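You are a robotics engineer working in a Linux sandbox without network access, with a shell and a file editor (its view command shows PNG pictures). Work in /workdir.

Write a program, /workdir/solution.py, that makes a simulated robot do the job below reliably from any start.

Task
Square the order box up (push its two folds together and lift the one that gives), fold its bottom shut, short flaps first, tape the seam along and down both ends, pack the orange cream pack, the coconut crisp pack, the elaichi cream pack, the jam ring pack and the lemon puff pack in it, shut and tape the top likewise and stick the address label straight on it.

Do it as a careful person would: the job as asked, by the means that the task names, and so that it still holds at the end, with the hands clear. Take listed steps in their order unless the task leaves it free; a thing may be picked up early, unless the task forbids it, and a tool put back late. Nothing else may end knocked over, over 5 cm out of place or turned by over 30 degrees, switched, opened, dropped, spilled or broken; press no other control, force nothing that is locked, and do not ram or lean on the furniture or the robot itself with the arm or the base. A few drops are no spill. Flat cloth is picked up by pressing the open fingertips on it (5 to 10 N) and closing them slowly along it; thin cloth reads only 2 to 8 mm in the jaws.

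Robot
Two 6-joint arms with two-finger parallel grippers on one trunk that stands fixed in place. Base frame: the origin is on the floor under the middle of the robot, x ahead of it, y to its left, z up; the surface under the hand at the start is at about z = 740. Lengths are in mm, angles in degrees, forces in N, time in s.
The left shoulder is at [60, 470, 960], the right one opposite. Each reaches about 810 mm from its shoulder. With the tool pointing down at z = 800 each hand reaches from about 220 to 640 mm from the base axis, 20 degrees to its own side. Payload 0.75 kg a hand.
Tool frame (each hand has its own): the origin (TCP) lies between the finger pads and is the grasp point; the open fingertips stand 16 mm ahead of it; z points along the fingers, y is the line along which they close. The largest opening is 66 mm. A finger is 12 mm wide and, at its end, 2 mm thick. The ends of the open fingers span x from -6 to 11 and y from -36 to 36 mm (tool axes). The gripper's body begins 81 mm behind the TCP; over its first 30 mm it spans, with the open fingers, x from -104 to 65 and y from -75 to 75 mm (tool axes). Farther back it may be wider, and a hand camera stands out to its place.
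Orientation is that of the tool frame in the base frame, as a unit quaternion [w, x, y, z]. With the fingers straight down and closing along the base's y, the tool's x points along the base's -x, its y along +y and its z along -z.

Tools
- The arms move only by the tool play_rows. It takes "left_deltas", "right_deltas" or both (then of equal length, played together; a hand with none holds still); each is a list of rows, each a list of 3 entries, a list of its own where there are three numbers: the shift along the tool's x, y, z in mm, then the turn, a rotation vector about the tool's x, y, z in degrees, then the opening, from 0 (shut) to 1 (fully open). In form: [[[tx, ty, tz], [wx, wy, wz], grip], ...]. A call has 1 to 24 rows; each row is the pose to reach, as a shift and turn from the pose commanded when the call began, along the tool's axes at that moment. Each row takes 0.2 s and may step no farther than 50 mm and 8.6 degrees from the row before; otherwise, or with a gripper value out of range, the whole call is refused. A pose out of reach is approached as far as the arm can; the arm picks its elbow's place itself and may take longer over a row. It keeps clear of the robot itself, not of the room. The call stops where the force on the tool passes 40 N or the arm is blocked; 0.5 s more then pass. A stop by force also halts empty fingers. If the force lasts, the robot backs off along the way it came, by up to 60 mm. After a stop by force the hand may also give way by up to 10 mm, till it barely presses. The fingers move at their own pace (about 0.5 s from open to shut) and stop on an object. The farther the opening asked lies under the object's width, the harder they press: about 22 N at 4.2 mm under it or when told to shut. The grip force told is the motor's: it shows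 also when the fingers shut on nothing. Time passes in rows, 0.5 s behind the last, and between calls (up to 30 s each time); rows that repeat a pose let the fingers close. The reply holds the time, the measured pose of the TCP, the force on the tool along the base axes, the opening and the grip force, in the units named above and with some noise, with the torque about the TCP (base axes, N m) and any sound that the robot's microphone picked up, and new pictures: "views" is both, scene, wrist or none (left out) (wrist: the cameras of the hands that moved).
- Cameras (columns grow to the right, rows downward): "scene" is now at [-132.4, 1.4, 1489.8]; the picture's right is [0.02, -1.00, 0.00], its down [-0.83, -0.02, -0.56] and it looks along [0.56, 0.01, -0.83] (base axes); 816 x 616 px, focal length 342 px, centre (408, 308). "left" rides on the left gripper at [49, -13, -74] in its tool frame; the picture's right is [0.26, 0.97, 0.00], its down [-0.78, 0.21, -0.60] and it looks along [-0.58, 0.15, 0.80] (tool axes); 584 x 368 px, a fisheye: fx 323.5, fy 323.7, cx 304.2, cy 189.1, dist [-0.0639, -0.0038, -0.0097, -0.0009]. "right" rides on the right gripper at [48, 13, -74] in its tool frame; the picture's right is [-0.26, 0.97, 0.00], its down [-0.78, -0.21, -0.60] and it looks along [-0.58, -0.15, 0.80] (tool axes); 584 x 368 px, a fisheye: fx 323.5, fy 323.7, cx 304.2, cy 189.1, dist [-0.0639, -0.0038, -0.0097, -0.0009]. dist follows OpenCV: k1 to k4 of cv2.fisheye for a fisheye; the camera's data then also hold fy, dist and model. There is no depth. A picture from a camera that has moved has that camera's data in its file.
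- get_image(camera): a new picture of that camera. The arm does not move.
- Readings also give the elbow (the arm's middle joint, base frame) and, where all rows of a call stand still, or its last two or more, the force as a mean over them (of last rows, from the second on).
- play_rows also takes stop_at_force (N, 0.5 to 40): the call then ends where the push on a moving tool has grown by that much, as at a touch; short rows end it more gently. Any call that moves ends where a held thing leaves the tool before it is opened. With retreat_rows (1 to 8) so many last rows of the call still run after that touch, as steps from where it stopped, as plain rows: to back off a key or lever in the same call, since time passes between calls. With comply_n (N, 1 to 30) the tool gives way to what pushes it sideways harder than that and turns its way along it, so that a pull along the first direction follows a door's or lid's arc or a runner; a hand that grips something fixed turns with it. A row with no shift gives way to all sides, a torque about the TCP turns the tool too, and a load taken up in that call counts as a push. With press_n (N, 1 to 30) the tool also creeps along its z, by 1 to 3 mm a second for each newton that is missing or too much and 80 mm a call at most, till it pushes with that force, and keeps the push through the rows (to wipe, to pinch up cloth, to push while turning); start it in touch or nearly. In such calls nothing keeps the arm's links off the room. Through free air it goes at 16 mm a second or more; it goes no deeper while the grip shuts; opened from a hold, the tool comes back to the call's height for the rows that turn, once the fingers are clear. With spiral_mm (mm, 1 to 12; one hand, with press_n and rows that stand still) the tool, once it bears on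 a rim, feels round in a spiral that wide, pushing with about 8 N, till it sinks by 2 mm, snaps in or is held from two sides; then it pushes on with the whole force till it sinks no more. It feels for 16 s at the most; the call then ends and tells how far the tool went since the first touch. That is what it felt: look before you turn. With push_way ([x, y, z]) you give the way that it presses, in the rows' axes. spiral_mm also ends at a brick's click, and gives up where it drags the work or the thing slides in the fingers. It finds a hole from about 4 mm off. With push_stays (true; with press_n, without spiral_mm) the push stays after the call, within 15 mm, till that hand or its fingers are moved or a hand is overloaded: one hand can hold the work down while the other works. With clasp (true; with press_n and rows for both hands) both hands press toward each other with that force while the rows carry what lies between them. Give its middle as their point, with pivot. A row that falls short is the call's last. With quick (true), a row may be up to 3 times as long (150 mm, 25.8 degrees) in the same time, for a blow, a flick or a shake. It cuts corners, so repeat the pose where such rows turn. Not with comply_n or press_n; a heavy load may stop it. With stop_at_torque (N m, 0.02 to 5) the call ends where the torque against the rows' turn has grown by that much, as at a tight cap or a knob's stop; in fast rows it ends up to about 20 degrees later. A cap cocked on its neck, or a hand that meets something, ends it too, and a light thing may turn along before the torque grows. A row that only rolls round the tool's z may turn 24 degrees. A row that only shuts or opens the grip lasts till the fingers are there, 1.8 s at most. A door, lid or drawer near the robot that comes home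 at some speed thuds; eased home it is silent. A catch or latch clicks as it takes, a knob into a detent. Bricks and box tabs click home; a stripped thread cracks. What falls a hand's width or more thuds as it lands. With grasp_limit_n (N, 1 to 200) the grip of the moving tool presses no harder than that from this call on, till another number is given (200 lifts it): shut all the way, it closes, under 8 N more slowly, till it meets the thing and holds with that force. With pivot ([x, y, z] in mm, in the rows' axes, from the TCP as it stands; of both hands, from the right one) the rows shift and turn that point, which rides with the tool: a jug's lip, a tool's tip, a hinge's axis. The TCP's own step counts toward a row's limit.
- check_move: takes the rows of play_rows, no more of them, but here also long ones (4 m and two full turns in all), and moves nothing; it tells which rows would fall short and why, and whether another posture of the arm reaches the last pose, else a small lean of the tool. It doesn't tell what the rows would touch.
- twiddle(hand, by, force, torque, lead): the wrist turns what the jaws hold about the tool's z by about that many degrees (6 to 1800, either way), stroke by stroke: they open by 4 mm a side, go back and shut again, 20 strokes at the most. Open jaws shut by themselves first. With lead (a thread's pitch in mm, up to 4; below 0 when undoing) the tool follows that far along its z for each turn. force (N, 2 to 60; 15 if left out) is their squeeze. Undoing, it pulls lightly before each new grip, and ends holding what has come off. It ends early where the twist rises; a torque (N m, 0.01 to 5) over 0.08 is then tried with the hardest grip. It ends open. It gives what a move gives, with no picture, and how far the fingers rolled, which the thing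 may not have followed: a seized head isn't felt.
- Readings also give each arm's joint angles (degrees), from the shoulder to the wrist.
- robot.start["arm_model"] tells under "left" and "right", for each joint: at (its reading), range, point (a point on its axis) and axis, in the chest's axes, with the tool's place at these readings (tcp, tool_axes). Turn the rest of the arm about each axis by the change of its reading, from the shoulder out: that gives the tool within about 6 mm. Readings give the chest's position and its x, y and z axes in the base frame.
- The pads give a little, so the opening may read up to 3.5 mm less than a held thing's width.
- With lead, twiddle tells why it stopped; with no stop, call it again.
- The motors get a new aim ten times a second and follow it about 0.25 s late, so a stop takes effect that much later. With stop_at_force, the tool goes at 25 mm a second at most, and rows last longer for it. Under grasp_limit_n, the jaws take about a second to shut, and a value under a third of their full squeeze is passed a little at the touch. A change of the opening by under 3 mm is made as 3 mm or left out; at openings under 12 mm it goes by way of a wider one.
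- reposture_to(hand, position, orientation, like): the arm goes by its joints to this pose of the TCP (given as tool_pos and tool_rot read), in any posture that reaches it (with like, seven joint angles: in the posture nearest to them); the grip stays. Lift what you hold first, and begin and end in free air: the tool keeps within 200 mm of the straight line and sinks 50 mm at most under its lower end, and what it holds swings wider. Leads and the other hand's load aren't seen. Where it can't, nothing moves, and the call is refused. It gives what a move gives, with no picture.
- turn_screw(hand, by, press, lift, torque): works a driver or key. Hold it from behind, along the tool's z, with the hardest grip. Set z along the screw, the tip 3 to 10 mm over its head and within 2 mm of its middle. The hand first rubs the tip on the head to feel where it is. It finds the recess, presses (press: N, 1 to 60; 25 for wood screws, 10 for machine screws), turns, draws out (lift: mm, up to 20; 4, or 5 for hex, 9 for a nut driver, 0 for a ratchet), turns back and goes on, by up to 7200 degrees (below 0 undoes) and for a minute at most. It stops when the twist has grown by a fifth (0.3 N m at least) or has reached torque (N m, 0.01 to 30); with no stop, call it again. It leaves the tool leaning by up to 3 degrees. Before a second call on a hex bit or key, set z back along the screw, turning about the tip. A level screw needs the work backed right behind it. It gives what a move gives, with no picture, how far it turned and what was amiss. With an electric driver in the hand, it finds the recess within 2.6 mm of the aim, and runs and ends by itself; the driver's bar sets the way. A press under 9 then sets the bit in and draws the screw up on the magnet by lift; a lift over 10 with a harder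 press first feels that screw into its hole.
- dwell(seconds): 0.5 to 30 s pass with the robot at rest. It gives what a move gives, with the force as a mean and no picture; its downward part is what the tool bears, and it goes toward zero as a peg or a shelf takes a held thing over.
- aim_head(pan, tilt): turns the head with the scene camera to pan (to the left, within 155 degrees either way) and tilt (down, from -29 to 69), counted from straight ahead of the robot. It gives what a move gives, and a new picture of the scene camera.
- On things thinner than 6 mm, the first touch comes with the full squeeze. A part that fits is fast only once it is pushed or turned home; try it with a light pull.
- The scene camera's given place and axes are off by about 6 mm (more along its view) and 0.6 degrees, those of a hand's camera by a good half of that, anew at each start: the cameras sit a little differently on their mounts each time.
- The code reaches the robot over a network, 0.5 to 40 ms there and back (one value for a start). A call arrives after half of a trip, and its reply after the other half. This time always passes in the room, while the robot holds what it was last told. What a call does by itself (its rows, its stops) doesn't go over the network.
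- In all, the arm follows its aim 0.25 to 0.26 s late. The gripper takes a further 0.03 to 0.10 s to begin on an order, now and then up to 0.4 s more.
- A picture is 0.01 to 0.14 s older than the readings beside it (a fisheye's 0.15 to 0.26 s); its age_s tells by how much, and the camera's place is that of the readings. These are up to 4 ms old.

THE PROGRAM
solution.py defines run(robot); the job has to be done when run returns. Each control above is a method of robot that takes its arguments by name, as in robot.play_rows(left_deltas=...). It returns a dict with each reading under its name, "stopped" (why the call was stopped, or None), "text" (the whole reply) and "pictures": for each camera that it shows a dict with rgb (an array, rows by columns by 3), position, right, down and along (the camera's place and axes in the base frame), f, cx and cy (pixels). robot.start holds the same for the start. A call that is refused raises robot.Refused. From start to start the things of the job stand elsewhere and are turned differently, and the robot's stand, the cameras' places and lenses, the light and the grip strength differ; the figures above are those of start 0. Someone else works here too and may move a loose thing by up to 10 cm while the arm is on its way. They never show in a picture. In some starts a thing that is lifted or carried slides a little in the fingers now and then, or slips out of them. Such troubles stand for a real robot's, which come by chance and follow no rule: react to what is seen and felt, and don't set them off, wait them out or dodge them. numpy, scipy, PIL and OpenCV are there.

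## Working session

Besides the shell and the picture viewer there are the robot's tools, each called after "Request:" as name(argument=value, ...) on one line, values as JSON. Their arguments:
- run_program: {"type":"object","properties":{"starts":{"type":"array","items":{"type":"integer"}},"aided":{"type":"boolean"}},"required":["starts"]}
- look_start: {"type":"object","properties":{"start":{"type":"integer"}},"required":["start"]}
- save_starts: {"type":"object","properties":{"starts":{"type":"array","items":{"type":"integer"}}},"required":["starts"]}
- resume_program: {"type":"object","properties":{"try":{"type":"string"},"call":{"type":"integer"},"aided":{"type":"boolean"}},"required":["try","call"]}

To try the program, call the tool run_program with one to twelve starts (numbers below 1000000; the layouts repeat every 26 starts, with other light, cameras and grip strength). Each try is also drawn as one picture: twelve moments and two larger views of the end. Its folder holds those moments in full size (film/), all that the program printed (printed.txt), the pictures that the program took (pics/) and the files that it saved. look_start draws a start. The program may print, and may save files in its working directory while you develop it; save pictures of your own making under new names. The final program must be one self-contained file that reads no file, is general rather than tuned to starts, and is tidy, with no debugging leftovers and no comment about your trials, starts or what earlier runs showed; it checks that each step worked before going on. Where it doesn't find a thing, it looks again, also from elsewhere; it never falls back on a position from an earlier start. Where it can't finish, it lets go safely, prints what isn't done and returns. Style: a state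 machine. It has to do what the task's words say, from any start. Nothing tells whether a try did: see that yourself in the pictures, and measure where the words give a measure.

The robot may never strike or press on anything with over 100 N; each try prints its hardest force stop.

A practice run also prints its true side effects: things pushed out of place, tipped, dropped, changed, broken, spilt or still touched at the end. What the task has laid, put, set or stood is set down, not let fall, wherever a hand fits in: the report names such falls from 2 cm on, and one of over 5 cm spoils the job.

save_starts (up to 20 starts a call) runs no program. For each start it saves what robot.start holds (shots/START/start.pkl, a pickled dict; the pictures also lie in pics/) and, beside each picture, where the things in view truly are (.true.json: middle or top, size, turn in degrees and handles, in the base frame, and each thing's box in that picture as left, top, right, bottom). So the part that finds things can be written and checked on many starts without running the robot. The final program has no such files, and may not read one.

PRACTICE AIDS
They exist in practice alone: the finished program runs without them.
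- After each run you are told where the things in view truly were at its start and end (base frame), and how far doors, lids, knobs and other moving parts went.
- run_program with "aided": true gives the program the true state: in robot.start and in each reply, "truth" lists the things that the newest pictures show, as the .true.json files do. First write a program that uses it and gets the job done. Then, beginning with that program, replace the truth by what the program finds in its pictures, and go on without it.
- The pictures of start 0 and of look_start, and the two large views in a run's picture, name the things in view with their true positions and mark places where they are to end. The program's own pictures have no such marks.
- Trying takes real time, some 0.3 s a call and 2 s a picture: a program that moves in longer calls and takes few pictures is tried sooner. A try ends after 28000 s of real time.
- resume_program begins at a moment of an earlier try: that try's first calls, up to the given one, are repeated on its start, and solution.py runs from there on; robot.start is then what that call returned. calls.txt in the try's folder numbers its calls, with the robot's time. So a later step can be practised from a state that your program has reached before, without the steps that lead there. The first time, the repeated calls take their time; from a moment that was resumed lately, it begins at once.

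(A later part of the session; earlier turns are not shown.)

```bash
cd /workdir && cat src/e_box.py src/f_things.py src/g_poses.py
```

```text
# ------------------------------------------------------------ seeing the box

UPRIGHT, LYING, BOTTOM_UP = 0, 90, 180
OPEN, SHUT = (0, 0, 0, 0), (90, 90, 90, 90)
FLAP = 91.0


@dataclass(frozen=True)
class Box:
    """The order box. Its axes are its length, front to back, and bottom to top.

    Walls and flaps are listed as front, left, back, right; a flap is open at 0 and shut at 90 degrees."""
    x: float
    y: float
    yaw: float
    roll: float = LYING
    shear: float = 90.0
    bottom: tuple = OPEN
    top: tuple = OPEN

    @cached_property
    def axes(self):
        return turn(Z * self.yaw) @ turn(X * self.roll)

    @cached_property
    def panels(self):
        """The four corners of each wall and each flap, with the box resting on the table."""
        side = vec(-cosd(self.shear), sind(self.shear), 0) * 180
        folds = [vec(-130, -90, 0), vec(130, -90, 0), vec(130, -90, 0) + side, vec(-130, -90, 0) + side]
        walls, flaps = [], []
        for i in range(4):
            out = np.cross(unit(folds[(i + 1) % 4] - folds[i]), Z)
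            a, b = folds[i] + 2 * out, folds[(i + 1) % 4] + 2 * out
            half = Z * (49 if i % 2 else 53)
            walls.append([a - half, b - half, b + half, a + half])
            for up, angle in ((-1, self.bottom[i]), (1, self.top[i])):
                reach = FLAP * (Z * up * cosd(angle) - out * sind(angle))
                flaps.append([a + up * half, a + up * half + reach, b + up * half + reach, b + up * half])
        corners = np.array(walls + flaps) @ self.axes.T
        return corners + vec(self.x, self.y, TABLE + 2 - corners[..., 2].min())

    @property
    def centre(self):
        return self.panels[0].mean(0) + 92 * self.axes[:, 1]

    @property
    def level_axes(self):
        """The directions along and across the box on the table."""
        return turn(Z * self.yaw).T[:2]

    @property
    def end(self):
        """Which end is up."""
        return 'bottom' if self.roll == BOTTOM_UP else 'top'

    @property
    def lid(self):
        """The middle of the upper face."""
        return self.centre + Z * (94 * sind(self.shear) + 4 * cosd(self.shear) if self.roll == LYING else 55)

    @property
    def block(self):
        axes = turn(Z * self.yaw)
        corners = self.panels.reshape(-1, 3) @ axes
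        return Block(axes @ (corners.min(0) + corners.max(0)) / 2, np.ptp(corners, axis=0) + 4, axes)

    def at(self, site, part=1.0):
        """The box after this part of the way to a site (x, y, yaw)."""
        return replace(self, x=self.x + (site[0] - self.x) * part, y=self.y + (site[1] - self.y) * part,
                       yaw=self.yaw + (site[2] - self.yaw) * part)

    def is_at(self, site, mm, degrees):
        return np.hypot(self.x - site[0], self.y - site[1]) < mm and abs(self.yaw - site[2]) < degrees

    def hides(self, eye, points):
        """Which points lie behind the card as seen from the eye."""
        origin = self.panels[:, 0]
        sides = self.panels[:, [1, 3]] - origin[:, None]
        sizes = np.linalg.norm(sides, axis=2)
        normal = np.cross(sides[:, 0], sides[:, 1]) / sizes.prod(1)[:, None]
        rays = points - eye
        depth = ((origin - eye) * normal).sum(1) / (rays @ normal.T + 1e-9)
        hits = np.einsum('npk,psk->nps', eye + depth[..., None] * rays[:, None] - origin, sides) / sizes
        behind = np.abs(np.einsum('npk,pk->np', points[:, None] - origin, normal)) > 3
        return (behind & (depth < 1) & (depth > 0) & ((hits > 1) & (hits < sizes - 1)).all(2)).any(1)

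    def edges(self, eye, pitch=10.0):
        """The ends of short pieces of the edges and creases that can be seen from the eye."""
        pieces = []
        for corners in self.panels:
            for a, b in zip(corners[:3], corners[1:]):
                marks = np.linspace(a, b, int(np.linalg.norm(b - a) / pitch) + 1)
                pieces.append(np.stack([marks[:-1], marks[1:]], 1))
        pieces = np.concatenate(pieces)
        return pieces[~self.hides(eye, pieces.mean(1))]

    def with_flap(self, end, i, angle):
        angles = list(getattr(self, end))
        angles[i] = angle
        return replace(self, **{end: tuple(angles)})


def chroma(view):
    """Log brightness, warmth (red over blue) and redness (red over green) of each pixel."""
    log = np.log(view.rgb.astype(np.float32) + 4)
    return log.mean(2), log[..., 0] - log[..., 2], log[..., 0] - log[..., 1]


class EdgeMap:
    """How clearly a picture shows an edge or a thin line, at each pixel and in each of 16 directions."""

    def __init__(self, view):
        self.view = view
        bright, warm, _ = chroma(view)
        rows, columns = np.mgrid[-10:11, -10:11].astype(np.float32)
        fine = []
        for angle in np.arange(16) * 180 / 16:
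            along, across = columns * cosd(angle) + rows * sind(angle), rows * cosd(angle) - columns * sind(angle)
            bell = np.exp(-along ** 2 / 32 - across ** 2 / 2.4)
            step, line = bell * across, bell * (across ** 2 - (bell * across ** 2).sum() / bell.sum())
            energy = np.sqrt(sum((weight * cv2.filter2D(channel, -1, kernel / np.abs(kernel).sum())) ** 2
                                 for channel, kernel, weight in ((bright, step, 1), (bright, line, 1.3), (warm, step, 2))))
            strength = energy / (energy + 0.04)
            fine.append(strength - cv2.GaussianBlur(strength, (0, 0), 4))
        self.fine = np.array(fine)
        self.wide = np.array([cv2.GaussianBlur(cv2.dilate(layer, np.ones((3, 3))), (0, 0), 1.2) for layer in fine])

    def outline(self, box, pitch=10.0):
        """A box's visible pieces of edge, and the pixels that each stands for; overlapping ones share them."""
        pieces = box.edges(self.view.p, pitch)
        ends = self.view.pixel(pieces)
        run, middle = ends[:, 1] - ends[:, 0], ends.mean(1)
        length = np.linalg.norm(run, axis=1) + 1e-6
        way, apart = run / length[:, None], middle[None] - middle[:, None]
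        along = np.abs((apart * way[:, None]).sum(2))
        across = apart[..., 0] * way[:, None, 1] - apart[..., 1] * way[:, None, 0]
        overlap = np.clip((length + length[:, None]) / 2 - along, 0, np.minimum(length, length[:, None]))
        shared = (overlap * np.exp(-across ** 2 / 8) * (way @ way.T) ** 16).sum(1)
        return pieces, length ** 2 / shared

    def strength(self, pieces, maps):
        ends = self.view.pixel(pieces)
        run, middle = ends[..., 1, :] - ends[..., 0, :], ends.mean(-2)
        layer = np.rint(np.arctan2(run[..., 1], run[..., 0]) * 16 / np.pi) % 16
        return map_coordinates(maps, [layer, middle[..., 1], middle[..., 0]], order=1)

    def rate(self, box):
        pieces, weights = self.outline(box)
        return (self.strength(pieces, self.fine) - 0.06) @ weights

    def clarity(self, box):
        pieces, weights = self.outline(box)
        return self.strength(pieces, self.fine) @ weights / weights.sum()

    def settle(self, box, reach=4.0):
        """Shifts and turns a box till its edges lie on those of the picture."""
        (pieces, weights), middle = self.outline(box), vec(box.x, box.y, 0)
        steps, best = lattice(*[(-1, 0, 1)] * 3) * (1, 1, 0.4), np.zeros(3)
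        while reach > 0.2:
            tries = best + steps * reach
            turns = Rotation.from_rotvec(tries[:, 2:] * Z, degrees=True).as_matrix()
            moved = np.einsum('tij,nej->tnei', turns, pieces - middle) + (middle + tries * (1, 1, 0))[:, None, None]
            pick = (self.strength(moved, self.fine) @ weights).argmax()
            best, reach = tries[pick], reach * (0.5 if pick == 13 else 0.95)
        return replace(box, x=box.x + best[0], y=box.y + best[1], yaw=box.yaw + best[2])

    def search(self, box, reach, swing):
        """The best place for a box of this shape within a reach (mm) and a swing (degrees) of where it is given."""
        shifts = lattice(*[np.arange(-reach, reach + 1, 8)] * 2, [0])
        found = []
        for yaw in box.yaw + np.arange(-swing, swing + 1, 3):
            pieces, weights = self.outline(replace(box, yaw=yaw), 30)
            scores = (self.strength(pieces + shifts[:, None, None], self.wide) - 0.1) @ weights
            found += [(scores[i], box.x + shifts[i, 0], box.y + shifts[i, 1], yaw) for i in scores.argsort()[-2:]]
        return max((self.settle(replace(box, x=x, y=y, yaw=yaw)) for _, x, y, yaw in sorted(found)[-5:]), key=self.rate)

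    def fit_flaps(self, box, end, which, angles=range(-12, 150, 3)):
        for i in which:
            box = max((box.with_flap(end, i, angle) for angle in angles), key=self.rate)
        return box

    def fit_shear(self, box, angles):
        return max((replace(box, shear=angle) for angle in angles), key=self.rate)


# --------------------------------------------------- seeing the other things

WOOD = vec(150, 119, 85)
# Hue from and to, saturation from and to, and brightness from and to, once the wood looks like WOOD.
COLOURS = {'red': (-20, 9, 0.5, 1, 35, 999), 'tape': (18, 40, 0.58, 1, 45, 999), 'orange': (4, 34, 0.68, 1, 70, 999),
           'yellow': (43, 85, 0.5, 1, 45, 999), 'green': (95, 140, 0.35, 1, 60, 999), 'tray': (140, 175, 0.3, 1, 25, 130),
           'white': (-180, 180, 0, 0.22, 135, 999), 'robot': (-180, 180, 0, 0.35, 0, 85)}
PACKS = {'orange cream pack': 'orange', 'coconut crisp pack': 'white', 'elaichi cream pack': 'green',
         'jam ring pack': 'red', 'lemon puff pack': 'yellow'}


def circle(radius, count=16):
    angles = np.arange(count) * 360 / count
    return radius * np.column_stack([cosd(angles), sind(angles), 0 * angles])


def cylinder(centre, radius, low, high):
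    return np.vstack([circle(radius) + (*centre, z) for z in (low, high)])


# Shapes are lists of a colour and the corners of a convex part. The gun's x runs from its handle to its roll.
PACK_SHAPE = np.vstack([cylinder((0, 0), 23, -52, 52)[:, ::-1], lattice((-67, 67), (-23, 23), [0])])
LABEL_SHAPE = [('white', lattice((-57, 57), (-38, 38), [0]))]
ROLL, ROLLER = vec(34, 7.5, 0), vec(141.5, -50.5, 0)
GUN_SHAPE = [('tape', cylinder(ROLL[:2], 55, -22, 26)), ('red', cylinder(ROLL[:2], 37, 26, 27)),
             ('red', lattice((-153, -33), (-28, -7), (-16, 20)))]
GUN_LEVEL, PACK_LEVEL = TABLE + 28, TABLE + 24


@dataclass(frozen=True)
class Place:
    p: np.ndarray
    yaw: float

    @property
    def axes(self):
        return turn(Z * self.yaw)


def white_balance(views):
    """The gains that give the table's wood its usual colour in one camera's pictures."""
    spots, logs = lattice(range(280, 900, 8), range(-550, 600, 8), [TABLE]), []
    for view in views:
        pixels = np.rint(view.pixel(spots)).astype(int)
        ahead = (spots - view.p) @ view.R[:, 2] > 0.6 * np.linalg.norm(spots - view.p, axis=1)
        columns, rows = pixels[ahead & (pixels >= 0).all(1) & (pixels < view.rgb.shape[1::-1]).all(1)].T
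        logs.append(np.log(view.rgb[rows, columns] + 1.0))
    red, green, blue = np.vstack(logs).T
    wood = (red - blue > 0.25) & (np.abs(red - green - 0.27) < 0.23) & (np.abs(red - 4.65) < 0.85)
    if wood.sum() < 200:
        raise Trouble('a camera does not show the table')
    return WOOD / np.exp(np.median(red[wood]) - vec(0, np.median((red - green)[wood]), np.median((red - blue)[wood])))


def coloured(view, colour):
    """1 where a picture has this colour and 0 elsewhere."""
    hsv = cv2.cvtColor(cv2.GaussianBlur((view.rgb * view.gains).astype(np.float32), (0, 0), 0.6), cv2.COLOR_RGB2HSV)
    hsv[..., 0] = wrap(hsv[..., 0])
    limits = np.reshape(COLOURS[colour], (3, 2))
    return ((hsv >= limits[:, 0]) & (hsv <= limits[:, 1])).all(2).astype(np.float32)


def sample(view, image, points):
    """A picture's values at a grid of points of the room."""
    pixels = view.pixel(points).astype(np.float32)
    return cv2.remap(image, pixels[..., 0], pixels[..., 1], cv2.INTER_LINEAR)


def level_grid(low, high, z, pitch):
    xs, ys = np.meshgrid(np.arange(low[0], high[0], pitch), np.arange(low[1], high[1], pitch), indexing='ij')
    return np.dstack([xs, ys, np.full(xs.shape, float(z))])


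def best_bar(grid, mask, length, width, yaws=range(0, 180, 6)):
    """Where on a level grid a bar of this size holds most of a mask, with little of it round about."""
    pitch = grid[1, 0, 0] - grid[0, 0, 0]
    offsets = level_grid(*np.outer((-1, 1), (1, 1)) * (pitch * (int(length * 0.75 / pitch) + 5)) + [[0], [1]], 0, pitch)
    found = []
    for yaw in yaws:
        over = (np.abs(offsets @ turn(Z * yaw))[..., :2] - (length / 2, width / 2)).max(2)
        inside, ring = over < 0, (over > 3) & (over < 18)
        response = cv2.filter2D(mask, -1, inside / inside.sum() - ring / ring.sum(), borderType=cv2.BORDER_CONSTANT)
        found.append((response.max(), yaw, response.argmax()))
    share, yaw, index = max(found)
    return Place(grid.reshape(-1, 3)[index], yaw), share


class Silhouette:
    """Rates how well a coloured shape covers its colours in a picture; the robot may hide parts of it."""

    def __init__(self, view, shape, p, R, miss=1.0):
        self.view, self.shape = view, shape
        pixels = view.pixel(p + np.vstack([points for _, points in shape]) @ R.T)
        size = np.linalg.norm(p - view.p) / view.focal[0]
        self.corner, self.zoom = pixels.min(0) - 45 / size, size * 1.2
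        self.size = np.clip((np.ptp(pixels, axis=0) + 90 / size) * self.zoom, 8, 600).astype(int)
        self.crop = np.column_stack([np.eye(2), -self.corner]) * self.zoom
        seen = 1 - coloured(view, 'robot')
        gains = [coloured(view, colour) * (1 + miss) - miss * seen for colour, _ in shape]
        self.gains = [cv2.warpAffine(gain, self.crop, self.size.tolist()) for gain in gains]

    def cover(self, p, R):
        """The summed agreement and the area of the shape at this pose."""
        parts = np.zeros(self.size[::-1], np.uint8)
        for i, (_, points) in enumerate(self.shape):
            pixels = (self.view.pixel(p + points @ R.T) - self.corner) * self.zoom
            cv2.fillConvexPoly(parts, cv2.convexHull(np.rint(pixels * 16).astype(np.int32)), i + 1, cv2.LINE_8, 4)
        return sum(gain[parts == i + 1].sum() for i, gain in enumerate(self.gains)), max(1, np.count_nonzero(parts))

    def fit(self, pose, steps):
        """The parameters of pose() that fit best, sought from zero on, and the share of the shape that agrees."""
        best, scale = np.zeros(len(steps)), 1.0
        score, area = self.cover(*pose(best))
        moves = np.array([move for move in np.ndindex((3,) * len(steps)) if 0 < np.count_nonzero(np.subtract(move, 1)) < 3])
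        for _ in range(60):
            tries = best + (moves - 1) * steps * scale
            covers = [self.cover(*pose(values)) for values in tries]
            pick = max(range(len(tries)), key=lambda i: covers[i][0])
            if covers[pick][0] > score:
                best, (score, area) = tries[pick], covers[pick]
            elif scale < 0.1:
                break
            else:
                scale /= 2
        return best, score / area


def fit_place(view, shape, place, miss=1.0):
    """Refines where a level thing lies; also gives the share of it that has the right colours."""
    found, share = Silhouette(view, shape, place.p, place.axes, miss).fit(
        lambda v: (place.p + place.axes @ (v[0], v[1], 0), turn(Z * (place.yaw + v[2]))), vec(6, 6, 4))
    return Place(place.p + place.axes @ (found[0], found[1], 0), place.yaw + found[2]), share


def find_label(view, low=(520, -330), high=(850, 0)):
    """The label on its feeder, or None."""
    grid = level_grid(low, high, LABEL_LEVEL, 2.0)
    place, share = best_bar(grid, sample(view, coloured(view, 'white'), grid), 114, 76, range(-45, 45, 5))
    return fit_place(view, LABEL_SHAPE, place, 0.3)[0] if share > 0.4 else None


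def find_gun(view, low=(200, -720), high=(900, 300)):
    """The tape gun lying on the table with its roll up, or None."""
    grid = level_grid(low, high, GUN_LEVEL + 26, 3.0)
    radius = np.linalg.norm(level_grid((-57, -57), (58, 58), 0, 3.0), axis=2)
    core, rim = (cv2.filter2D(sample(view, coloured(view, colour), grid), -1, spot / spot.sum())
                 for colour, spot in (('red', radius < 35), ('tape', np.abs(radius - 47) < 8)))
    if (core * rim).max() < 0.15:
        return None
    roll, red = grid.reshape(-1, 3)[(core * rim).argmax()] - Z * 26, coloured(view, 'red')
    handles = [roll + (lattice(range(-150, -35, 5), (-24, -17, -10), [0]) - ROLL) @ turn(Z * yaw).T
               for yaw in range(-180, 180, 3)]
    yaw = 3 * cv2.blur(sample(view, red, np.array(handles)).mean(1), (1, 5)).argmax() - 180
    place, share = fit_place(view, GUN_SHAPE, Place(roll - turn(Z * yaw) @ ROLL, yaw))
    return place if share > 0.3 else None


def find_pack(view, name, low, high, keep_off=()):
    """A pack lying on the tray or the table outside the given blocks, or None."""
    grid = level_grid(low, high, PACK_LEVEL, 3.0)
    mask = sample(view, coloured(view, PACKS[name]), grid)
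    for block in keep_off:
        mask[block.distance(grid) < 20] = 0
    place, share = best_bar(grid, mask, 135, 52)
    return fit_place(view, [(PACKS[name], PACK_SHAPE)], place, 0.1)[0] if share > 0.2 else None


def taped(view, spots, across):
    """For each spot of a seam, whether it is seen to be bare on either side; hidden spots count as taped."""
    bright, warm, _ = chroma(view)
    grid = spots[:, None] + np.outer((-48, -42, 42, 48, -9, -6, 6, 9), across)
    bright, warm, hidden = (sample(view, image, grid) for image in (bright, warm, coloured(view, 'robot')))
    card = hidden[:, :4] < 0.1
    if not card.any():
        return np.ones(len(spots), bool)
    tape = (warm - np.median(warm[:, :4][card]) > 0.25) | (bright - np.median(bright[:, :4][card]) > 0.3)
    return (tape | (cv2.dilate(hidden, np.ones((3, 3))) > 0.1))[:, 4:].reshape(-1, 2, 2).any(2).all(1)


# ------------------------------------------------------------- hand poses
# A pose is (position, axes, grip, push). "Along" is the box's length, towards its left end.

FREE = np.zeros(3)
HEEL, TOE = vec(-4, 0, 17), vec(8, 0, 17)               # the two corners of the fingertips
PAD = vec(2, 0, 17)


def lean(side, angle):
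    """The way of fingers that point down from a hand leaning over to one side."""
    return -Z * cosd(angle) - unit(side) * sind(angle)


def touch(point, R, contact, grip=None, push=FREE):
    """The pose that puts a point of the tool at a place."""
    return point - R @ contact, R, grip, push


def raised(pose, shift):
    return pose[0] + shift, pose[1], pose[2], FREE


def sweep(pose, keys, count=5):
    """Poses along straight stretches between lists of a pose function's arguments."""
    return [pose(*values) for one, other in zip(keys, keys[1:]) for values in np.linspace(one, other, count + 1)[1:]]


def on_folds(box, shear, force=0.0, left_lean=0.0, right_lean=0.0, gap=0.0):
    """Both hands pushing the two folds of the flat box together while the right one rises."""
    along, across = box.level_axes
    fold = vec(box.x, box.y, TABLE + 3) + 130 * along
    chord = -along * (260 + 180 * cosd(shear)) + Z * 176 * (sind(shear) - sind(2))
    out, drop = along * (8 + 4 * sind(shear) + gap), Z * np.interp(shear, (20, 70), (0, 8))
    return (touch(fold + out, frame(lean(along, left_lean), across), TIP * Z, 0.8, along * (unit(chord) @ along) * force),
            touch(fold + chord - out - drop, frame(lean(-along, right_lean), -across), TIP * Z, 0.8, -unit(chord) * force))


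def on_corner(box, shear, force):
    """The right hand bearing on the upper right corner of the box, which lies on its front wall."""
    along, across = box.level_axes
    up, out = -along * cosd(shear) + Z * sind(shear), -along * sind(shear) - Z * cosd(shear)
    point = vec(box.x, box.y, TABLE + 4) - 130 * along + 170 * up + out * (4 + 10 * np.tan(np.radians(max(0, 111 - shear))))
    return touch(point, frame(lean(along, 10), -across), TOE, 0.8, -up * force - out * min(force, 1.5))


def on_back(box, shear, force=0.0, gap=0.0):
    """The left hand pressing on the back wall of the box, which lies on its front wall."""
    along, across = box.level_axes
    point = vec(box.x, box.y, TABLE + 8 + gap) + along * (80 - 180 * cosd(shear)) + Z * 180 * sind(shear)
    return touch(point, frame(lean(along, 15), across), HEEL, 0.8, along * min(force, 1.5) * (shear < 100) - Z * force)


def on_lid(box, force=0.0, gap=0.0, drag=FREE):
    """Both hands pressing on the upper face, to slide the box."""
    along, across = box.level_axes
    spots = (70, -230) if box.shear < 45 else (90, -90)
    return [touch(box.lid + along * spot + Z * gap, frame(lean(side * along, 10), side * across), HEEL, 0.8, drag - Z * force)
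            for side, spot in zip((1, -1), spots)]


def on_flap_tops(box, grip, lift=0.0):
    """Both hands pinching the upright short flaps from above."""
    along, angles = box.level_axes[0], getattr(box, box.end)[1::2]
    return [(box.centre + side * along * (132 - 73 * sind(angle)) + Z * (49 + 73 * cosd(angle) + lift), frame(-Z, along),
             grip, FREE) for side, angle in zip((1, -1), angles)]


def on_ends(middle, yaw, roll, dip, force=0.0, gap=0.0):
    """Both hands clasping the end walls: the left with shut fingers as a pivot, the right with open ones."""
    along, across, _ = turn(Z * yaw).T
    return [touch(middle + side * along * (133 + gap),
                  turn(across * -side * dip) @ turn(along * roll) @ frame(-side * along, side * across), PAD,
                  float(side < 0), -side * along * force) for side in (1, -1)]


def on_short_flap(box, side, angle, force=0.0, radius=58.0, gap=0.0):
    """A hand folding the short flap at one end; it can bend the flap on into the box."""
    along, across = box.level_axes
    end = side * along
    normal = end * cosd(angle) + Z * sind(angle)
    early = np.clip(1 - angle / 60, 0, 1)
    way = lean(end, 15 + 15 * early) if side > 0 else lean(end * (1 - 0.7 * early) + across * early, 15 + 10 * early)
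    point = box.centre + end * 130 + Z * 49 + radius * (Z * cosd(angle) - end * sind(angle)) + normal * (4 + gap)
    return touch(point, frame(way, side * across), TOE + (PAD - TOE) * np.clip((angle - 65) / 25, 0, 1), 0.5, -normal * force)


def pinning_short_flap(box, angle, force=0.0, radius=58.0, gap=0.0):
    """The right hand folding its short flap with shut fingers, which leave room for a long flap."""
    along, across = box.level_axes
    normal = -along * cosd(angle) + Z * sind(angle)
    point = (box.centre - along * 130 + Z * 49 + radius * (Z * cosd(angle) + along * sind(angle)) + normal * (4 + gap)
             + across * np.interp(radius, (25, 58), (12, 0)))
    return touch(point, frame(lean(-along, 30 * (1 - angle / 90)), along), vec(2, 2, 17), 0, -normal * force)


def on_long_flap(box, side, angle, force=0.0, gap=0.0, start=45.0):
    """The left (side -1) or right (side 1) hand folding a long flap; the left ends astride the seam."""
    along, across = box.level_axes
    normal = side * across * cosd(angle) + Z * sind(angle)
    spot = np.interp(angle, (20, 50, 70, 85), (start, start + (45 - start) * 0.2, start + (45 - start) * 0.7, 45))
    spot -= side * np.interp(angle, (20, 45, 70, 85), (12, 20, 28, 30))
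    if side < 0:
        tilt = np.interp(angle, (0, 20, 45, 70, 85, 90), (0, 5, 20, 20, 12, 0))
        R = turn(along * tilt) @ turn(Z * -25) @ frame(lean(along, 35 - angle / 4.5), across)
        contact = TOE + (HEEL - TOE) * np.clip(angle / 60, 0, 1) - 22 * Y
    else:
        R = frame(lean(across - along * 0.6, 45), along)
        contact = min((HEEL, TOE), key=lambda corner: normal @ R @ corner)
    point = (box.centre + along * spot + side * across * 90 + Z * 53
             + 70 * (Z * cosd(angle) - side * across * sind(angle)) + normal * (4 + gap))
    return touch(point, R, contact, 0.66 * (side < 0), -normal * force)


def beside_seam(box, force=0.0, gap=0.0):
    """The left hand holding the box by the far edge of its upper face."""
    along, across = box.level_axes
    R = frame(lean(along / 2 - across, 18), along + across / 2)
    return touch(box.lid + along * 40 - across * 80 + Z * (2 + gap), R, HEEL, 0.1, -Z * force)


def on_handle(gun):
    """The grasp of the gun's handle, aslant so that its end comes to rest against the hand."""
    ahead, aside, _ = gun.axes.T
    return gun.p - gun.axes @ GUN_GRASP, frame(lean(-ahead, GUN_SLANT), aside)


def gun_in_hand(slant, ahead=0.0, up=0.0):
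    """The held gun's position and axes in the tool frame."""
    axes = turn(Y * (slant + 180))
    return axes @ (GUN_GRASP + (ahead, 0, up)), axes


def on_pack(point, way, grip=None):
    """The grasp of a pack whose length lies this way."""
    return touch(point, frame(lean(way, 20), np.cross(way, Z)), PACK_GRASP, grip)


def on_label(point, way, dip, grip=None):
    """The grasp of the label's edge, with one finger above it and one below."""
    return touch(point, frame(way * cosd(dip) - Z * sind(dip), Z), TIP * Z, grip)


GUN_GRASP, GUN_SLANT = vec(55.3, 17.3, 10), 30.0
PACK_GRASP = vec(2, 0, 13)
```

```bash
cd /workdir && sed -n 1,340p src/h_job.py
```

```text
# ------------------------------------------------------------------ the job

# Where the box is worked on (x, y, yaw), and where the gun waits meanwhile.
FLAT_SITE, ROLL_SITE, TAPE_SITE = (405, -45, 90), (388, -30, 90), (398, -85, 128)
PACK_SITE, LABEL_SITE = (383, 40, 90), (400, 60, 90)
GUN_PARK = Place(vec(600, -480, GUN_LEVEL), 0.0)
# For each pack: where along the box it goes down, where it is laid, and the level that it lies on.
PACK_SLOTS = ((-50, -50, 8), (12, -48, 8), (14, 14, 4), (-49, -49, 52), (12, 12, 48))
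LABEL_OFF_SEAM = -48.0
TRIES = 4


class Job:
    """The state machine. Each state looks at how things are, does its step, checks it and names the next state."""

    def __init__(self, robot):
        self.body = Body(robot)
        self.left, self.right = self.body.arms
        self.box = Box(440, 130, 90, LYING, shear=2)
        self.label = self.gun = self.gun_home = self.gun_hold = None
        self.packs = {}
        self.tries = Counter()
        self.to_do = ['square the box up', 'shut its bottom', 'tape its bottom', *(f'pack the {name}' for name in PACKS),
                      'shut its top', 'tape its top', 'stick the label on', 'put the tape gun back']

    def run(self, state=None):
        state = state or self.survey
        while state:
            self.attempt = self.tries[state.__name__, len(self.to_do)]
            self.tries[state.__name__, len(self.to_do)] += 1
            if self.attempt >= TRIES:
                return self.give_up()
            try:
                state = state()
            except Trouble as trouble:
                print(f'{state.__name__}: {trouble}')
                self.withdraw()
        print('The box is packed, taped and labelled.')

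    def done(self, step):
        if step in self.to_do:
            self.to_do.remove(step)

    def withdraw(self):
        """Takes the hands up and away; one that holds the flaps down stays."""
        for arm in self.body.arms:
            if arm.holds != 'flaps':
                with suppress(Trouble):
                    if arm.holds is None and arm.grip < 0.05:
                        self.body.grip(arm, 0.3)
                    p, R = arm.goal
                    if clearance(self.body, arm, arm.goal_q) < 30:
                        self.body.lift_off(arm, Z * 10 - R[:, 2] * 15, Z * max(40, 990 - p[2]) - R[:, 2] * 25)
                with suppress(Trouble):
                    travel(self.body, arm, REST[arm.name])

    def rest(self, *arms):
        for arm in arms or self.body.arms:
            travel(self.body, arm, REST[arm.name])

    def give_up(self):
        with suppress(Trouble):
            if self.left.holds == 'flaps':
                self.left.hold(None)
            self.withdraw()
            if self.right.holds == 'gun':
                self.put_gun(GUN_PARK)
            self.rest()
        print('Not done:', ', '.join(self.to_do))

    # ---- looking

    def seek(self, what, finder):
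        """Finds a thing with the head's camera or, failing that, with the cameras of free hands."""
        found = finder(self.body.look())
        free = [arm for arm in self.body.arms if arm.holds is None and not arm.push.any()]
        if found is None and free:
            self.rest(*free)
            found = finder(self.body.look())
        for arm in free:
            for q in SURVEY[arm.name][:4]:
                if found is None and clearance(self.body, arm, vec(*q)) > 30:
                    travel(self.body, arm, vec(*q))
                    found = finder(self.body.look(arm))
            self.rest(arm) if found is None else None
        if found is None:
            raise Trouble(f'{what} is not to be seen')
        return found

    def expect(self, box):
        self.box, self.body.blocks['box'] = box, box.block

    def see_box(self, *others):
        """Finds the box, in the shape that it should have or in one of these others."""
        def finder(view):
            self.edges = EdgeMap(view)
            box = max((self.edges.search(box, 136, 33) for box in (self.box, *others)), key=self.edges.rate)
            return box if self.edges.clarity(box) > 0.115 else None

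        self.expect(self.seek('the box', finder))
        return self.box

    def see_flaps(self, *which):
        self.expect(self.edges.settle(self.edges.fit_flaps(self.box, self.box.end, which)))
        return [getattr(self.box, self.box.end)[i] for i in which]

    def see_gun(self):
        self.gun = self.seek('the tape gun', find_gun)
        self.body.blocks['gun'] = Block(self.gun.p, (310, 125, 60), self.gun.axes)

    def see_pack(self, name):
        keep_off = [block for key, block in self.body.blocks.items() if key not in PACKS]
        self.packs[name] = pack = self.seek(f'the {name}', lambda view: find_pack(view, name, (210, -300), (800, 620), keep_off))
        self.body.blocks[name] = Block(pack.p, (140, 50, 50), pack.axes)
        return pack

    def approach(self, routes):
        """Brings hands to the starts of their routes and makes sure that the box is still where it was."""
        for arm, route in routes.items():
            if route[0][2] is not None and abs(route[0][2] - arm.grip) > 0.01:
                self.body.grip(arm, route[0][2], wait=1)
            reach(self.body, arm, route)
        edges = EdgeMap(self.body.look())
        found = edges.search(self.box, 112, 18)
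        if not found.is_at((self.box.x, self.box.y, self.box.yaw), 7, 3) and edges.rate(found) > edges.rate(self.box) + 25:
            self.expect(found)
            raise Trouble('the box has been moved')

    def approach_both(self, *pairs):
        self.approach(dict(zip(self.body.arms, zip(*pairs))))

    # ---- moving the box

    def place_box(self, site, mm, degrees):
        """Brings the box to a site, by its upright flaps or by pressing on its upper face."""
        for _ in range(4):
            if self.box.is_at(site, mm, degrees):
                return
            upright_flaps = self.box.roll != LYING and max(getattr(self.box, self.box.end)) < 45
            (self.carry_box if upright_flaps else self.slide_box)(self.box, site)
            self.expect(self.box.at(site))
            self.see_box()
        if not self.box.is_at(site, 2 * mm, 2 * degrees):
            raise Trouble('the box does not go to its site')

    def carry_box(self, box, site):
        body, there = self.body, box.at(site)
        way = [on_flap_tops(box.at(site, part), 0, 12) for part in np.linspace(0, 1, 8)]
        self.approach_both(on_flap_tops(box, 0.6, 50), on_flap_tops(box, 0.6), *way)
        body.both(on_flap_tops(box, 0.6), step=15)
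        body.both(on_flap_tops(box, 0), wait=4)
        if min(arm.opening for arm in body.arms) < 0.5:
            raise Trouble('a hand has missed its flap')
        packed = len(PACKS) - len(self.packs)
        self.left.hold(None, 1 + 0.5 * packed)
        self.right.hold(None, 1 + 0.7 * packed)
        try:
            body.both(*way, step=15, spin=4)
            body.both(on_flap_tops(there, 0), step=6)
        finally:
            for arm in body.arms:
                arm.hold(None)
        body.both(on_flap_tops(there, 0), wait=1)
        body.both(on_flap_tops(there, 0.6), wait=3)
        body.both(on_flap_tops(there, 0.6, 60))

    def slide_box(self, box, site):
        there = box.at(site)
        way = [on_lid(box.at(site, part), 8) for part in np.linspace(0, 1, 8)]
        self.approach_both(on_lid(box, gap=40), *way)
        self.body.both(on_lid(box), way[0], step=10, wait=1)
        drags = [3 * unit(end[0] - start[0] + 1e-3) for start, end in zip(way[0], way[-1])]
        self.body.both(*[[(p, R, grip, push + drag) for (p, R, grip, push), drag in zip(pair, drags)] for pair in way],
                       on_lid(there, 8), on_lid(there), on_lid(there, gap=60), step=12, spin=3)

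    def roll_box(self, roll, site):
        """Clasps the box by its ends, turns it about its length and sets it down at a site."""
        body, box = self.body, self.box
        there = replace(box.at(site), roll=roll)
        start, end = (each.centre + each.axes[:, 2] * 14 * (box.bottom == SHUT) for each in (box, there))
        first = 180 if box.roll == LYING else 0
        last, over = first + roll - box.roll, np.append((start + end)[:2] / 2, 930)
        dips = [15 * cosd(angle) ** 2 for angle in (first, last)]

        def hands(x, y, z, *more):
            return on_ends(vec(x, y, z), *more)

        keys = [(*start, box.yaw, first, dips[0], 10), (*start[:2], 925, box.yaw, first, 3, 10),
                (*over, (box.yaw + there.yaw) / 2, (first + last) / 2, 0, 10), (*end[:2], 920, there.yaw, last, 0, 10),
                (*(end + Z * 30), there.yaw, last, dips[1] * 0.7, 10), (*(end - Z * 3), there.yaw, last, dips[1] * 0.8, 10)]
        beside, after = hands(*keys[0][:6], 0, 30), hands(*keys[-1][:6], 0, 25)
        way = sweep(hands, keys, 8)
        self.approach_both([raised(pose, Z * 60) for pose in beside], beside, *way)
        body.both(beside)
        body.both(hands(*keys[0][:6], 0, 3), hands(*keys[0]), step=10, wait=2)
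        body.both(*way, step=15)
        self.expect(there)
        body.both(hands(*keys[-1][:6]), after, step=10)
        body.both([raised(pose, Z * 100 - pose[1][:, 2] * 15) for pose in after])

    # ---- the gun

    def take_gun(self):
        body, arm = self.body, self.right
        if arm.holds == 'gun' and arm.opening > 12:
            return
        arm.hold(None)
        self.see_gun()
        body.grip(arm, 0.75, wait=1)
        p, R = on_handle(self.gun)
        q = max(postures(arm.shoulder, p, R), key=joint_room, default=None)
        travel(body, arm, arm.solve(p + Z * 90, R, q))
        seen, share = fit_place(body.look(arm), GUN_SHAPE, self.gun)
        if share < 0.3 or np.linalg.norm(seen.p - self.gun.p) > 15:
            raise Trouble('the tape gun has been moved')
        self.gun_home = self.gun_home or self.gun
        body.glide(arm, q, 3)
        body.grip(arm, 0, wait=4)
        if not 15 < arm.opening < 28:
            body.grip(arm, 0.75)
            raise Trouble('the handle of the tape gun is not in the jaws')
        del body.blocks['gun']
        self.hold_gun(*gun_in_hand(GUN_SLANT + 2))
        body.glide(arm, arm.solve(p + Z * 60, R), 2)
        if arm.opening < 12:
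            raise Trouble('the tape gun has slipped out')

    def hold_gun(self, middle, axes):
        self.gun_hold = middle, axes
        corners = np.vstack([lattice((-153, -100, -40), (-30, -5), (-20, 20)), lattice((-20, 34, 90), (-48, 8, 62), (-29, 29)),
                             lattice((125, 153), (-62, -22), (-29, 29))])
        self.right.hold('gun', 4.5, middle + axes @ (25 * X), middle + axes @ ROLLER, middle + corners @ axes.T, -axes[:, 2])

    def see_gun_in_hand(self):
        """Measures how the gun sits in the jaws."""
        view, (p, R) = self.body.look(), self.right.pose

        def pose(values):
            middle, axes = gun_in_hand(GUN_SLANT + 2 + values[0], *values[1:])
            return p + R @ middle, R @ axes

        values, share = Silhouette(view, GUN_SHAPE, *pose(FREE)).fit(pose, vec(4, 4, 2))
        if share < 0.3 or self.right.opening < 12:
            raise Trouble('the tape gun is not in the hand')
        self.hold_gun(*gun_in_hand(GUN_SLANT + 2 + values[0], *values[1:]))

    def put_gun(self, place):
        body, arm = self.body, self.right
        middle, axes = self.gun_hold
        R = place.axes @ axes.T
        p = place.p - R @ middle
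        q = max(postures(arm.shoulder, p + Z * 20, R), key=joint_room, default=None)
        travel(body, arm, arm.solve(p + Z * 110, R, q))
        body.glide(arm, q, 3)
        body.glide(arm, arm.solve(p - Z * 2, R), 2)
        arm.hold(None)
        body.grip(arm, 0.75)
        self.gun, body.blocks['gun'] = place, Block(place.p, (310, 125, 60), place.axes)
        body.glide(arm, arm.solve(p + Z * 90, R), 3)

    def roller(self, spot, height, slope, wall=0.0, down=0.0):
        """The pose that puts the gun's roller over the seam, pushing on an end wall or downwards."""
        along = self.box.level_axes[0]
        ahead, aside = lean(along, slope), -along * cosd(slope) + Z * sind(slope)
        R = np.column_stack([ahead, aside, np.cross(ahead, aside)]) @ self.gun_hold[1].T
        return touch(self.box.lid + along * spot + Z * (height + 2), R, self.right.contact, 0, along * wall - Z * down)

    def roll_tape(self, *keys):
        """Rolls the gun through these roller poses; returns how often the tape was heard to come off."""
        self.body.heard = ''
        for key in keys:
            self.body.go(self.right, self.roller(*key), step=8, wait=1)
        return self.body.heard.count('rip')

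    # ---- states

    def survey(self):
        body = self.body
        body.call('aim_head', pan=0, tilt=52)
        for arm in body.arms:
            body.swing(arm, REST[arm.name])
        views = [body.look()]
        for arm in body.arms:
            for q in SURVEY[arm.name]:
                body.swing(arm, vec(*q))
                views.append(body.look(arm))
            body.swing(arm, REST[arm.name])
        for name, arm in (('scene', None), ('left', self.left), ('right', self.right)):
            body.gains[name] = white_balance([view for view in views if view.arm is arm])
        calibrate(body, views, self.seek('the label', find_label).p)
        self.label = self.seek('the label', find_label)
        body.blocks['feeder'] = Block(self.label.p + vec(14, 0, -37), (145, 110, 76))
        body.blocks['leaflet'] = Block(self.label.p + vec(160, 330, 45), (180, 480, 240))
        self.see_box()
        self.see_gun()
        for name in PACKS:
            self.see_pack(name)
        return self.park_gun

    def park_gun(self):
        self.take_gun()
        self.put_gun(GUN_PARK)
        self.rest(self.right)
        self.see_gun()
        if np.linalg.norm(self.gun.p - GUN_PARK.p) > 60:
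            raise Trouble('the tape gun is still in the way')
        return self.square_up

    def see_shear(self):
        box = self.see_box(*(replace(self.box, shear=shear) for shear in (2, 20, 40, 60, 75, 90, 105)))
        for reach_degrees in (12, 4):
            box = self.edges.settle(self.edges.fit_shear(box, np.clip(box.shear + np.linspace(-1, 1, 9) * reach_degrees, 2, 135)))
        self.expect(box)
        return box

    def square_up(self):
        body = self.body
        if self.see_shear().shear < 15:
            self.place_box(FLAT_SITE, 20, 4)
        box = self.box
        if box.shear < 75:
            force = 15 + 4 * self.attempt
            keys = [(2, force, 0, 0), (5, force, 0, 0), (10, force - 3, 0, 0), (20, 7, 0, 0), (40, 4, 10, 0), (55, 4, 15, 0),
                    (70, 4, 30, 0), (80, 4, 40, -5), (90, 4, 46, -10)]
            keys = [key for key in keys if key[0] > box.shear - 12]
            way = sweep(partial(on_folds, box), keys, 4)
            beside = on_folds(box, keys[0][0], 0, *keys[0][2:], 12)
            self.approach_both([raised(pose, Z * 60) for pose in beside], beside, *way)
            body.both(beside, step=15)
            body.both(on_folds(box, keys[0][0], 0, *keys[0][2:]), on_folds(box, *keys[0]), step=5, wait=2)
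            body.both(*way, step=12)
            body.go(self.right, on_corner(box, 92, 8))
            body.lift_off(self.left, box.level_axes[0] * 20 + Z * 20, box.level_axes[0] * 120 + Z * 150)
            self.expect(replace(box, shear=90))
            if self.see_shear().shear < 75:
                raise Trouble('the box has not opened')
            box = self.box
        keys = [(min(box.shear, 91), 6), (100, 6), (115, 5), (135, 4)]
```

```bash
cd /workdir && sed -n 340,660p src/h_job.py
```

```text
        keys = [(min(box.shear, 91), 6), (100, 6), (115, 5), (135, 4)]
        way = sweep(partial(on_back, box), keys)
        self.approach({self.left: [on_back(box, keys[0][0], gap=50), *way]})
        body.go(self.left, on_back(box, keys[0][0], gap=15), on_back(box, keys[0][0]), on_back(box, *keys[0]), step=8)
        if self.right.push.any():
            body.both((on_back(box, 100, 6), on_corner(box, 100, 5)), step=8)
            body.lift_off(self.right, -box.level_axes[0] * 20, -box.level_axes[0] * 100 + Z * 100)
            way = way[5:]
        body.go(self.left, *way, step=10)
        body.call('dwell', seconds=15 + 5 * self.attempt)
        body.go(self.left, *sweep(partial(on_back, box), [(135, 4), (105, 5), (90, 5)], 8), step=10)
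        body.go(self.left, on_back(box, 90), on_back(box, 90, gap=20), step=5, wait=5)
        body.go(self.left, on_back(box, 90, gap=80))
        self.expect(replace(box, shear=90))
        self.rest()
        if self.see_shear().shear < 82:
            raise Trouble(f'the box has sprung back to {self.box.shear:.0f} degrees')
        self.done('square the box up')
        return self.stand_bottom_up

    def stand_bottom_up(self):
        if self.see_box(replace(self.box, roll=BOTTOM_UP)).roll == LYING:
            self.roll_box(BOTTOM_UP, ROLL_SITE)
            self.rest()
            if self.see_box(replace(self.box, roll=LYING)).roll == LYING:
                raise Trouble('the box has not turned')
        self.expect(replace(self.box, shear=90))
        return self.present_box

    def present_box(self):
        self.see_box()
        self.place_box(TAPE_SITE, 10, 3)
        return self.shut_flaps

    def shut_flaps(self):
        body, box = self.body, self.see_box()
        self.see_flaps(0, 2, 1, 3)
        if box.end == 'bottom':
            self.fold_bottom_flaps(self.box)
        else:
            self.fold_top_flaps(self.box)
        box = self.box
        body.call('dwell', seconds=10)
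        body.go(self.left, on_long_flap(box, -1, 90, 15))
        self.left.hold('flaps')
        along, across = box.level_axes
        body.lift_off(self.right, Z * 30 + (across - along) * 10, Z * 70 + (across - along) * 40)
        self.expect(replace(box, **{box.end: SHUT}))
        self.rest(self.right)
        box = self.see_box()
        ajar = self.edges.fit_flaps(box, box.end, (0, 2), range(30, 96, 3))
        if self.edges.rate(ajar) > self.edges.rate(box) + 8 and min(getattr(ajar, box.end)) < 82:
            self.left.hold(None)
            self.expect(ajar)
            raise Trouble('the long flaps have not gone down')
        self.done(f'shut its {box.end}')
        return self.tape_seam

    def fold_bottom_flaps(self, box):
        """Bends both short flaps well past shut, so that they stay, and folds the long ones over them."""
        body = self.body

        def short(*values):
            return [on_short_flap(box, side, *values) for side in (1, -1)]

        def long(*values):
            return [on_long_flap(box, side, *values) for side in (-1, 1)]

        if min(box.bottom[1::2]) < 80:
            way = sweep(short, [(0, 0, 90, 25), *SHORT_FOLD, *OVERBEND])
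            self.approach_both(short(0, 0, 90, 25), *way)
            body.both(*way, step=10)
            body.call('dwell', seconds=20)
            body.both(*[short(*key) for key in SHORT_RETURN], step=15)
            self.expect(replace(box, bottom=(0, 88, 0, 88)))
            self.rest()
            self.see_box()
            if min(self.see_flaps(1, 3)) < 78:
                raise Trouble('a short flap has sprung back')
            box = self.box
        way = sweep(long, LONG_FOLD)
        self.approach_both([raised(pose, Z * 40) for pose in long(0, 0, 17)], long(0, 0, 17), *way)
        body.both(long(0, 0, 17))
        body.both(long(0, 0), *way, step=10)

    def fold_top_flaps(self, box):
        """The packs are under the right short flap, so the right hand keeps it down till a long flap is over it."""
        body, left, right = self.body, self.left, self.right
        along = box.level_axes[0]
        folding = [(0, 0, 90, 25), *SHORT_FOLD]
        way = sweep(lambda *values: (on_short_flap(box, 1, *values), pinning_short_flap(box, *values)), folding)
        bend = sweep(partial(on_short_flap, box, 1), [SHORT_FOLD[-1], *OVERBEND])
        self.approach({left: [on_short_flap(box, 1, *folding[0]), *(pair[0] for pair in way), *bend],
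                       right: [pinning_short_flap(box, *folding[0]), *(pair[1] for pair in way)]})
        body.both(*way, step=10)
        body.go(left, *bend, step=10)
        body.go(right, pinning_short_flap(box, 90, 6, 25), pinning_short_flap(box, 94, 16, 25), step=7)
        body.call('dwell', seconds=12)
        body.go(left, *[on_short_flap(box, 1, *key) for key in SHORT_RETURN], step=15)
        self.expect(replace(box, top=(0, 88, 0, 90)))
        for arm, side in ((left, -1), (right, 1)):
            if arm is right:
                body.lift_off(right, Z * 25, Z * 110 - along * 50)

            def long(angle, force, gap=0):
                return on_long_flap(box, side, angle, force, gap, start=0)

            way = sweep(long, LONG_FOLD)
            body.grip(arm, way[0][2], wait=1)
            reach(body, arm, [raised(long(0, 0, 17), Z * 40), long(0, 0, 17), *way])
            body.go(arm, long(0, 0, 17))
            body.go(arm, long(0, 0), *way[:10], step=10)
        body.both(*sweep(lambda *values: [on_long_flap(box, side, *values, start=0) for side in (-1, 1)], LONG_FOLD[2:]),
                  step=10)

    def hold_seam(self):
        """Puts the left hand astride the seam, unless it is there."""
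        pose = on_long_flap(self.box, -1, 90, 15)
        if self.left.holds == 'flaps' and self.left.grip > 0.5:
            return
        if self.left.holds == 'flaps':
            self.body.lift_off(self.left, Z * 25)
            self.body.go(self.left, raised(pose, Z * 25))
        else:
            self.approach({self.left: [raised(pose, Z * 60), pose]})
        self.body.go(self.left, raised(pose, FREE), pose, step=10)
        self.left.hold('flaps')

    def tape_seam(self):
        body, right = self.body, self.right
        self.see_box()
        self.hold_seam()
        self.take_gun()
        box, force = self.see_box(), 8 + self.attempt
        travel(body, right, right.solve(*self.roller(-165, 60, -15)[:2], vec(0, 0, 90, 0, 180, 0)))
        self.see_gun_in_hand()
        for more in (0, 2, 4):
            self.roll_tape((-168, 34, -15), (-168, -48, -15), (-146, -48, -15, 3))
            rips = self.roll_tape(*[(-124, height, -15, force + more) for height in (-48, -25, 6)])
            self.roll_tape((-150, 6, -15), (-150, 34, -10))
            if rips:
                break
        self.roll_tape((-111, 34, -10), (-111, 14, -10))
        rips = self.roll_tape(*[(spot, 12, -10, 0, force) for spot in (-111, -80, -45)], (-45, 12, -10), (-45, 36, -10))
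        if not rips:
            raise Trouble('the tape has not caught')
        body.lift_off(self.left, Z * 20)
        body.go(self.left, beside_seam(box, gap=25))
        body.go(self.left, beside_seam(box), beside_seam(box, 18), step=10)
        body.glide(right, postures(right.shoulder, *self.roller(-45, 40, 24)[:2])[1], 5)
        self.roll_tape((-50, 12, 24), *[(spot, 12, slope, 0, force) for spot, slope in ((-50, 24), (30, 26), (90, 38), (128, 48))],
                       (132, 16, 52), (165, 16, 62), (160, -8, 70), (146, -8, 70, -force), (146, -45, 70, -force),
                       (175, -50, 60), (200, -35, 52), (208, 0, 48), (208, 60, 45))
        travel(body, right, REST['right'])
        view = body.look()
        self.expect(EdgeMap(view).settle(box))
        along, across = self.box.level_axes
        if taped(view, self.box.lid + np.outer(range(-120, 125, 5), along), across).mean() < 0.92:
            raise Trouble('the seam is not taped all along')
        self.check_leg(view, 1)
        return self.check_tape

    def check_leg(self, view, side):
        along, across = self.box.level_axes
        if taped(view, self.box.lid + side * 134 * along - np.outer(range(10, 32, 3), Z), across).mean() < 0.7:
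            raise Trouble('the tape does not go down the end of the box')

    def check_tape(self):
        if self.left.holds == 'flaps':
            self.left.hold(None)
            self.body.lift_off(self.left, Z * 50)
        if self.right.holds == 'gun':
            self.put_gun(GUN_PARK)
        self.rest()
        box = self.see_box()
        along = box.level_axes[0]
        view = peek(self.body, self.right, box.lid - 134 * along - 20 * Z, along - Z * 0.9, 220)
        self.rest()
        try:
            self.check_leg(view, -1)
        except Trouble as trouble:
            print(trouble)
            return self.tape_seam
        self.done(f'tape its {box.end}')
        return self.stand_upright if box.end == 'bottom' else self.take_label

    def stand_upright(self):
        if self.see_box(replace(self.box, roll=UPRIGHT)).roll != UPRIGHT:
            self.place_box(ROLL_SITE, 25, 6)
            self.roll_box(UPRIGHT, PACK_SITE)
            self.rest()
            if self.see_box(replace(self.box, roll=BOTTOM_UP)).roll != UPRIGHT:
                raise Trouble('the box has not turned')
        return self.pack

    def pack(self):
        body, arm = self.body, self.left
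        name = next(iter(self.packs))
        down, spot, level = PACK_SLOTS[list(PACKS).index(name)]
        if arm.holds != 'pack' or arm.opening < 40:
            arm.hold(None)
            self.see_box()
            self.place_box(PACK_SITE, 25, 6)
            self.rest(self.right)
            self.take_pack(name)
        box = self.see_box()
        along, across = box.level_axes

        def inside(where, height, grip=None):
            return on_pack(vec(box.x, box.y, TABLE + height) + along * where - across * 10, across, grip)

        height = level + 33
        way = [inside(down, 255), inside(down, height + 50), inside(down, height + 4), inside(spot, height + 4), inside(spot, height)]
        self.approach({arm: way})
        body.go(arm, way[1])
        body.go(arm, *way[2:], step=10)
        if arm.opening < 40:
            raise Trouble(f'the {name} has slipped out')
        arm.hold(None)
        body.grip(arm, 0.8)
        body.go(arm, inside(spot, height + 50), step=15)
        body.go(arm, inside(spot / 2, 255))
        del self.packs[name]
        self.done(f'pack the {name}')
        return self.pack if self.packs else self.present_box

    def take_pack(self, name):
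        body, arm = self.body, self.left
        pack = self.see_pack(name)
        way = pack.axes[:, 0] * np.sign(pack.axes[:, 0] @ vec(-0.5, 1, 0))
        body.grip(arm, 0.87, wait=1)
        reach(body, arm, [on_pack(pack.p + Z * 120 + way * 60, way), on_pack(pack.p, way), on_pack(pack.p + Z * 230, way)])
        seen = find_pack(body.look(arm), name, pack.p - 100, pack.p + 100)
        if seen is None or np.linalg.norm(seen.p - pack.p) > 25:
            raise Trouble(f'the {name} has been moved')
        way = seen.axes[:, 0] * np.sign(seen.axes[:, 0] @ way)
        grasp = seen.p + Z * 13 + way * ((pack.p - seen.p) @ way)
        body.go(arm, on_pack(grasp + Z * 45, way))
        body.go(arm, on_pack(grasp, way), step=12)
        body.grip(arm, 0.6)
        if not 42 < arm.opening < 52:
            body.grip(arm, 0.87)
            raise Trouble(f'the {name} is not in the jaws')
        del body.blocks[name]
        p, R = arm.goal
        arm.hold('pack', 1.2, PACK_GRASP, PACK_GRASP, (seen.p - p + PACK_SHAPE @ seen.axes.T) @ R, -R[2])
        body.go(arm, on_pack(grasp + Z * 30, way), step=10)
        body.go(arm, on_pack(grasp + Z * 215, way))

    def take_label(self):
        body, arm = self.body, self.right
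        self.see_box()
        self.place_box(LABEL_SITE, 25, 8)
        self.rest()
        label = self.seek('the label', find_label)
        way = label.axes[:, 0]
        edge = label.p - way * 44
        route = [on_label(edge + Z * up - way * back, way, 22, 0.35) for back, up in ((40, 25), (25, 0), (0, 0), (50, 56), (70, 160))]
        body.grip(arm, 0.35, wait=1)
        reach(body, arm, route)
        body.go(arm, route[1], step=10)
        body.go(arm, route[2], step=6)
        body.grip(arm, 0, wait=4)
        arm.hold('label', corners=lattice((-38, 38), (0, -35), (20, 115)))
        body.go(arm, route[3][:2], step=5)
        body.go(arm, route[4][:2])
        return self.stick_label

    def stick_label(self):
        body, left, right = self.body, self.left, self.right
        box = self.see_box()
        along, across = box.level_axes
        middle = box.lid + across * LABEL_OFF_SEAM

        def edge(spot, height, grip=None):
            return on_label(middle + along * spot + Z * height, along, 30, grip)

        def finger(spot, aside, force=0.0, gap=0.0):
            return touch(middle + along * spot + across * aside + Z * gap, frame(lean(along, 28), across), HEEL, 0.3, -Z * force)

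        arc = [edge(57 - np.sqrt(102 ** 2 - height ** 2), height) for height in (65, 55, 45, 30, 15, 6)]
        self.approach({right: [edge(-28, 110), *arc, edge(-85, 60)], left: [finger(60, 0, gap=110), finger(35, 0), finger(-52, 0)]})
        body.go(right, edge(-28, 80), step=10)
        body.go(right, *arc, step=5, wait=1)
        body.go(left, finger(45, 0, gap=20))
        body.go(left, finger(45, 0), finger(45, 0, 6), finger(0, 0, 6), step=8)
        body.go(right, edge(-45, 8, 0.2), wait=3)
        right.hold(None)
        body.go(right, edge(-75, 8), step=4)
        body.go(right, edge(-100, 60))
        self.rest(right)
        for aside in (0, 22, -22):
            body.go(left, finger(0, aside, gap=8), finger(0, aside), *[finger(spot, aside, 6) for spot in (0, -52, 52)],
                    finger(52, aside), finger(52, aside, gap=8), step=10)
        body.lift_off(left, Z * 60)
        self.rest()
        self.done('stick the label on')
        return self.return_gun

    def return_gun(self):
        self.take_gun()
        self.put_gun(self.gun_home)
        self.rest()
        self.see_gun()
        if np.linalg.norm(self.gun.p - self.gun_home.p) > 25 or abs(wrap(self.gun.yaw - self.gun_home.yaw)) > 12:
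            raise Trouble('the tape gun is not back in its place')
        self.done('put the tape gun back')
        return None


# Angle, force, and distance from the crease and from the flap, along the way of a folding hand.
SHORT_FOLD = [(0, 0, 66, 15), (0, 0, 66, 0), (45, 3.5, 62, 0), (90, 4, 58, 0)]
OVERBEND = [(115, 4.5, 58, 0), (142, 5, 58, 0)]
SHORT_RETURN = [(115, 2), (90, 0), (70, 0), (45, 0, 80), (15, 0, 115)]
LONG_FOLD = [(0, 0), (20, 4.5), (48, 5.5), (70, 6), (85, 7), (90, 7)]


def run(robot):
    Job(robot).run()
```

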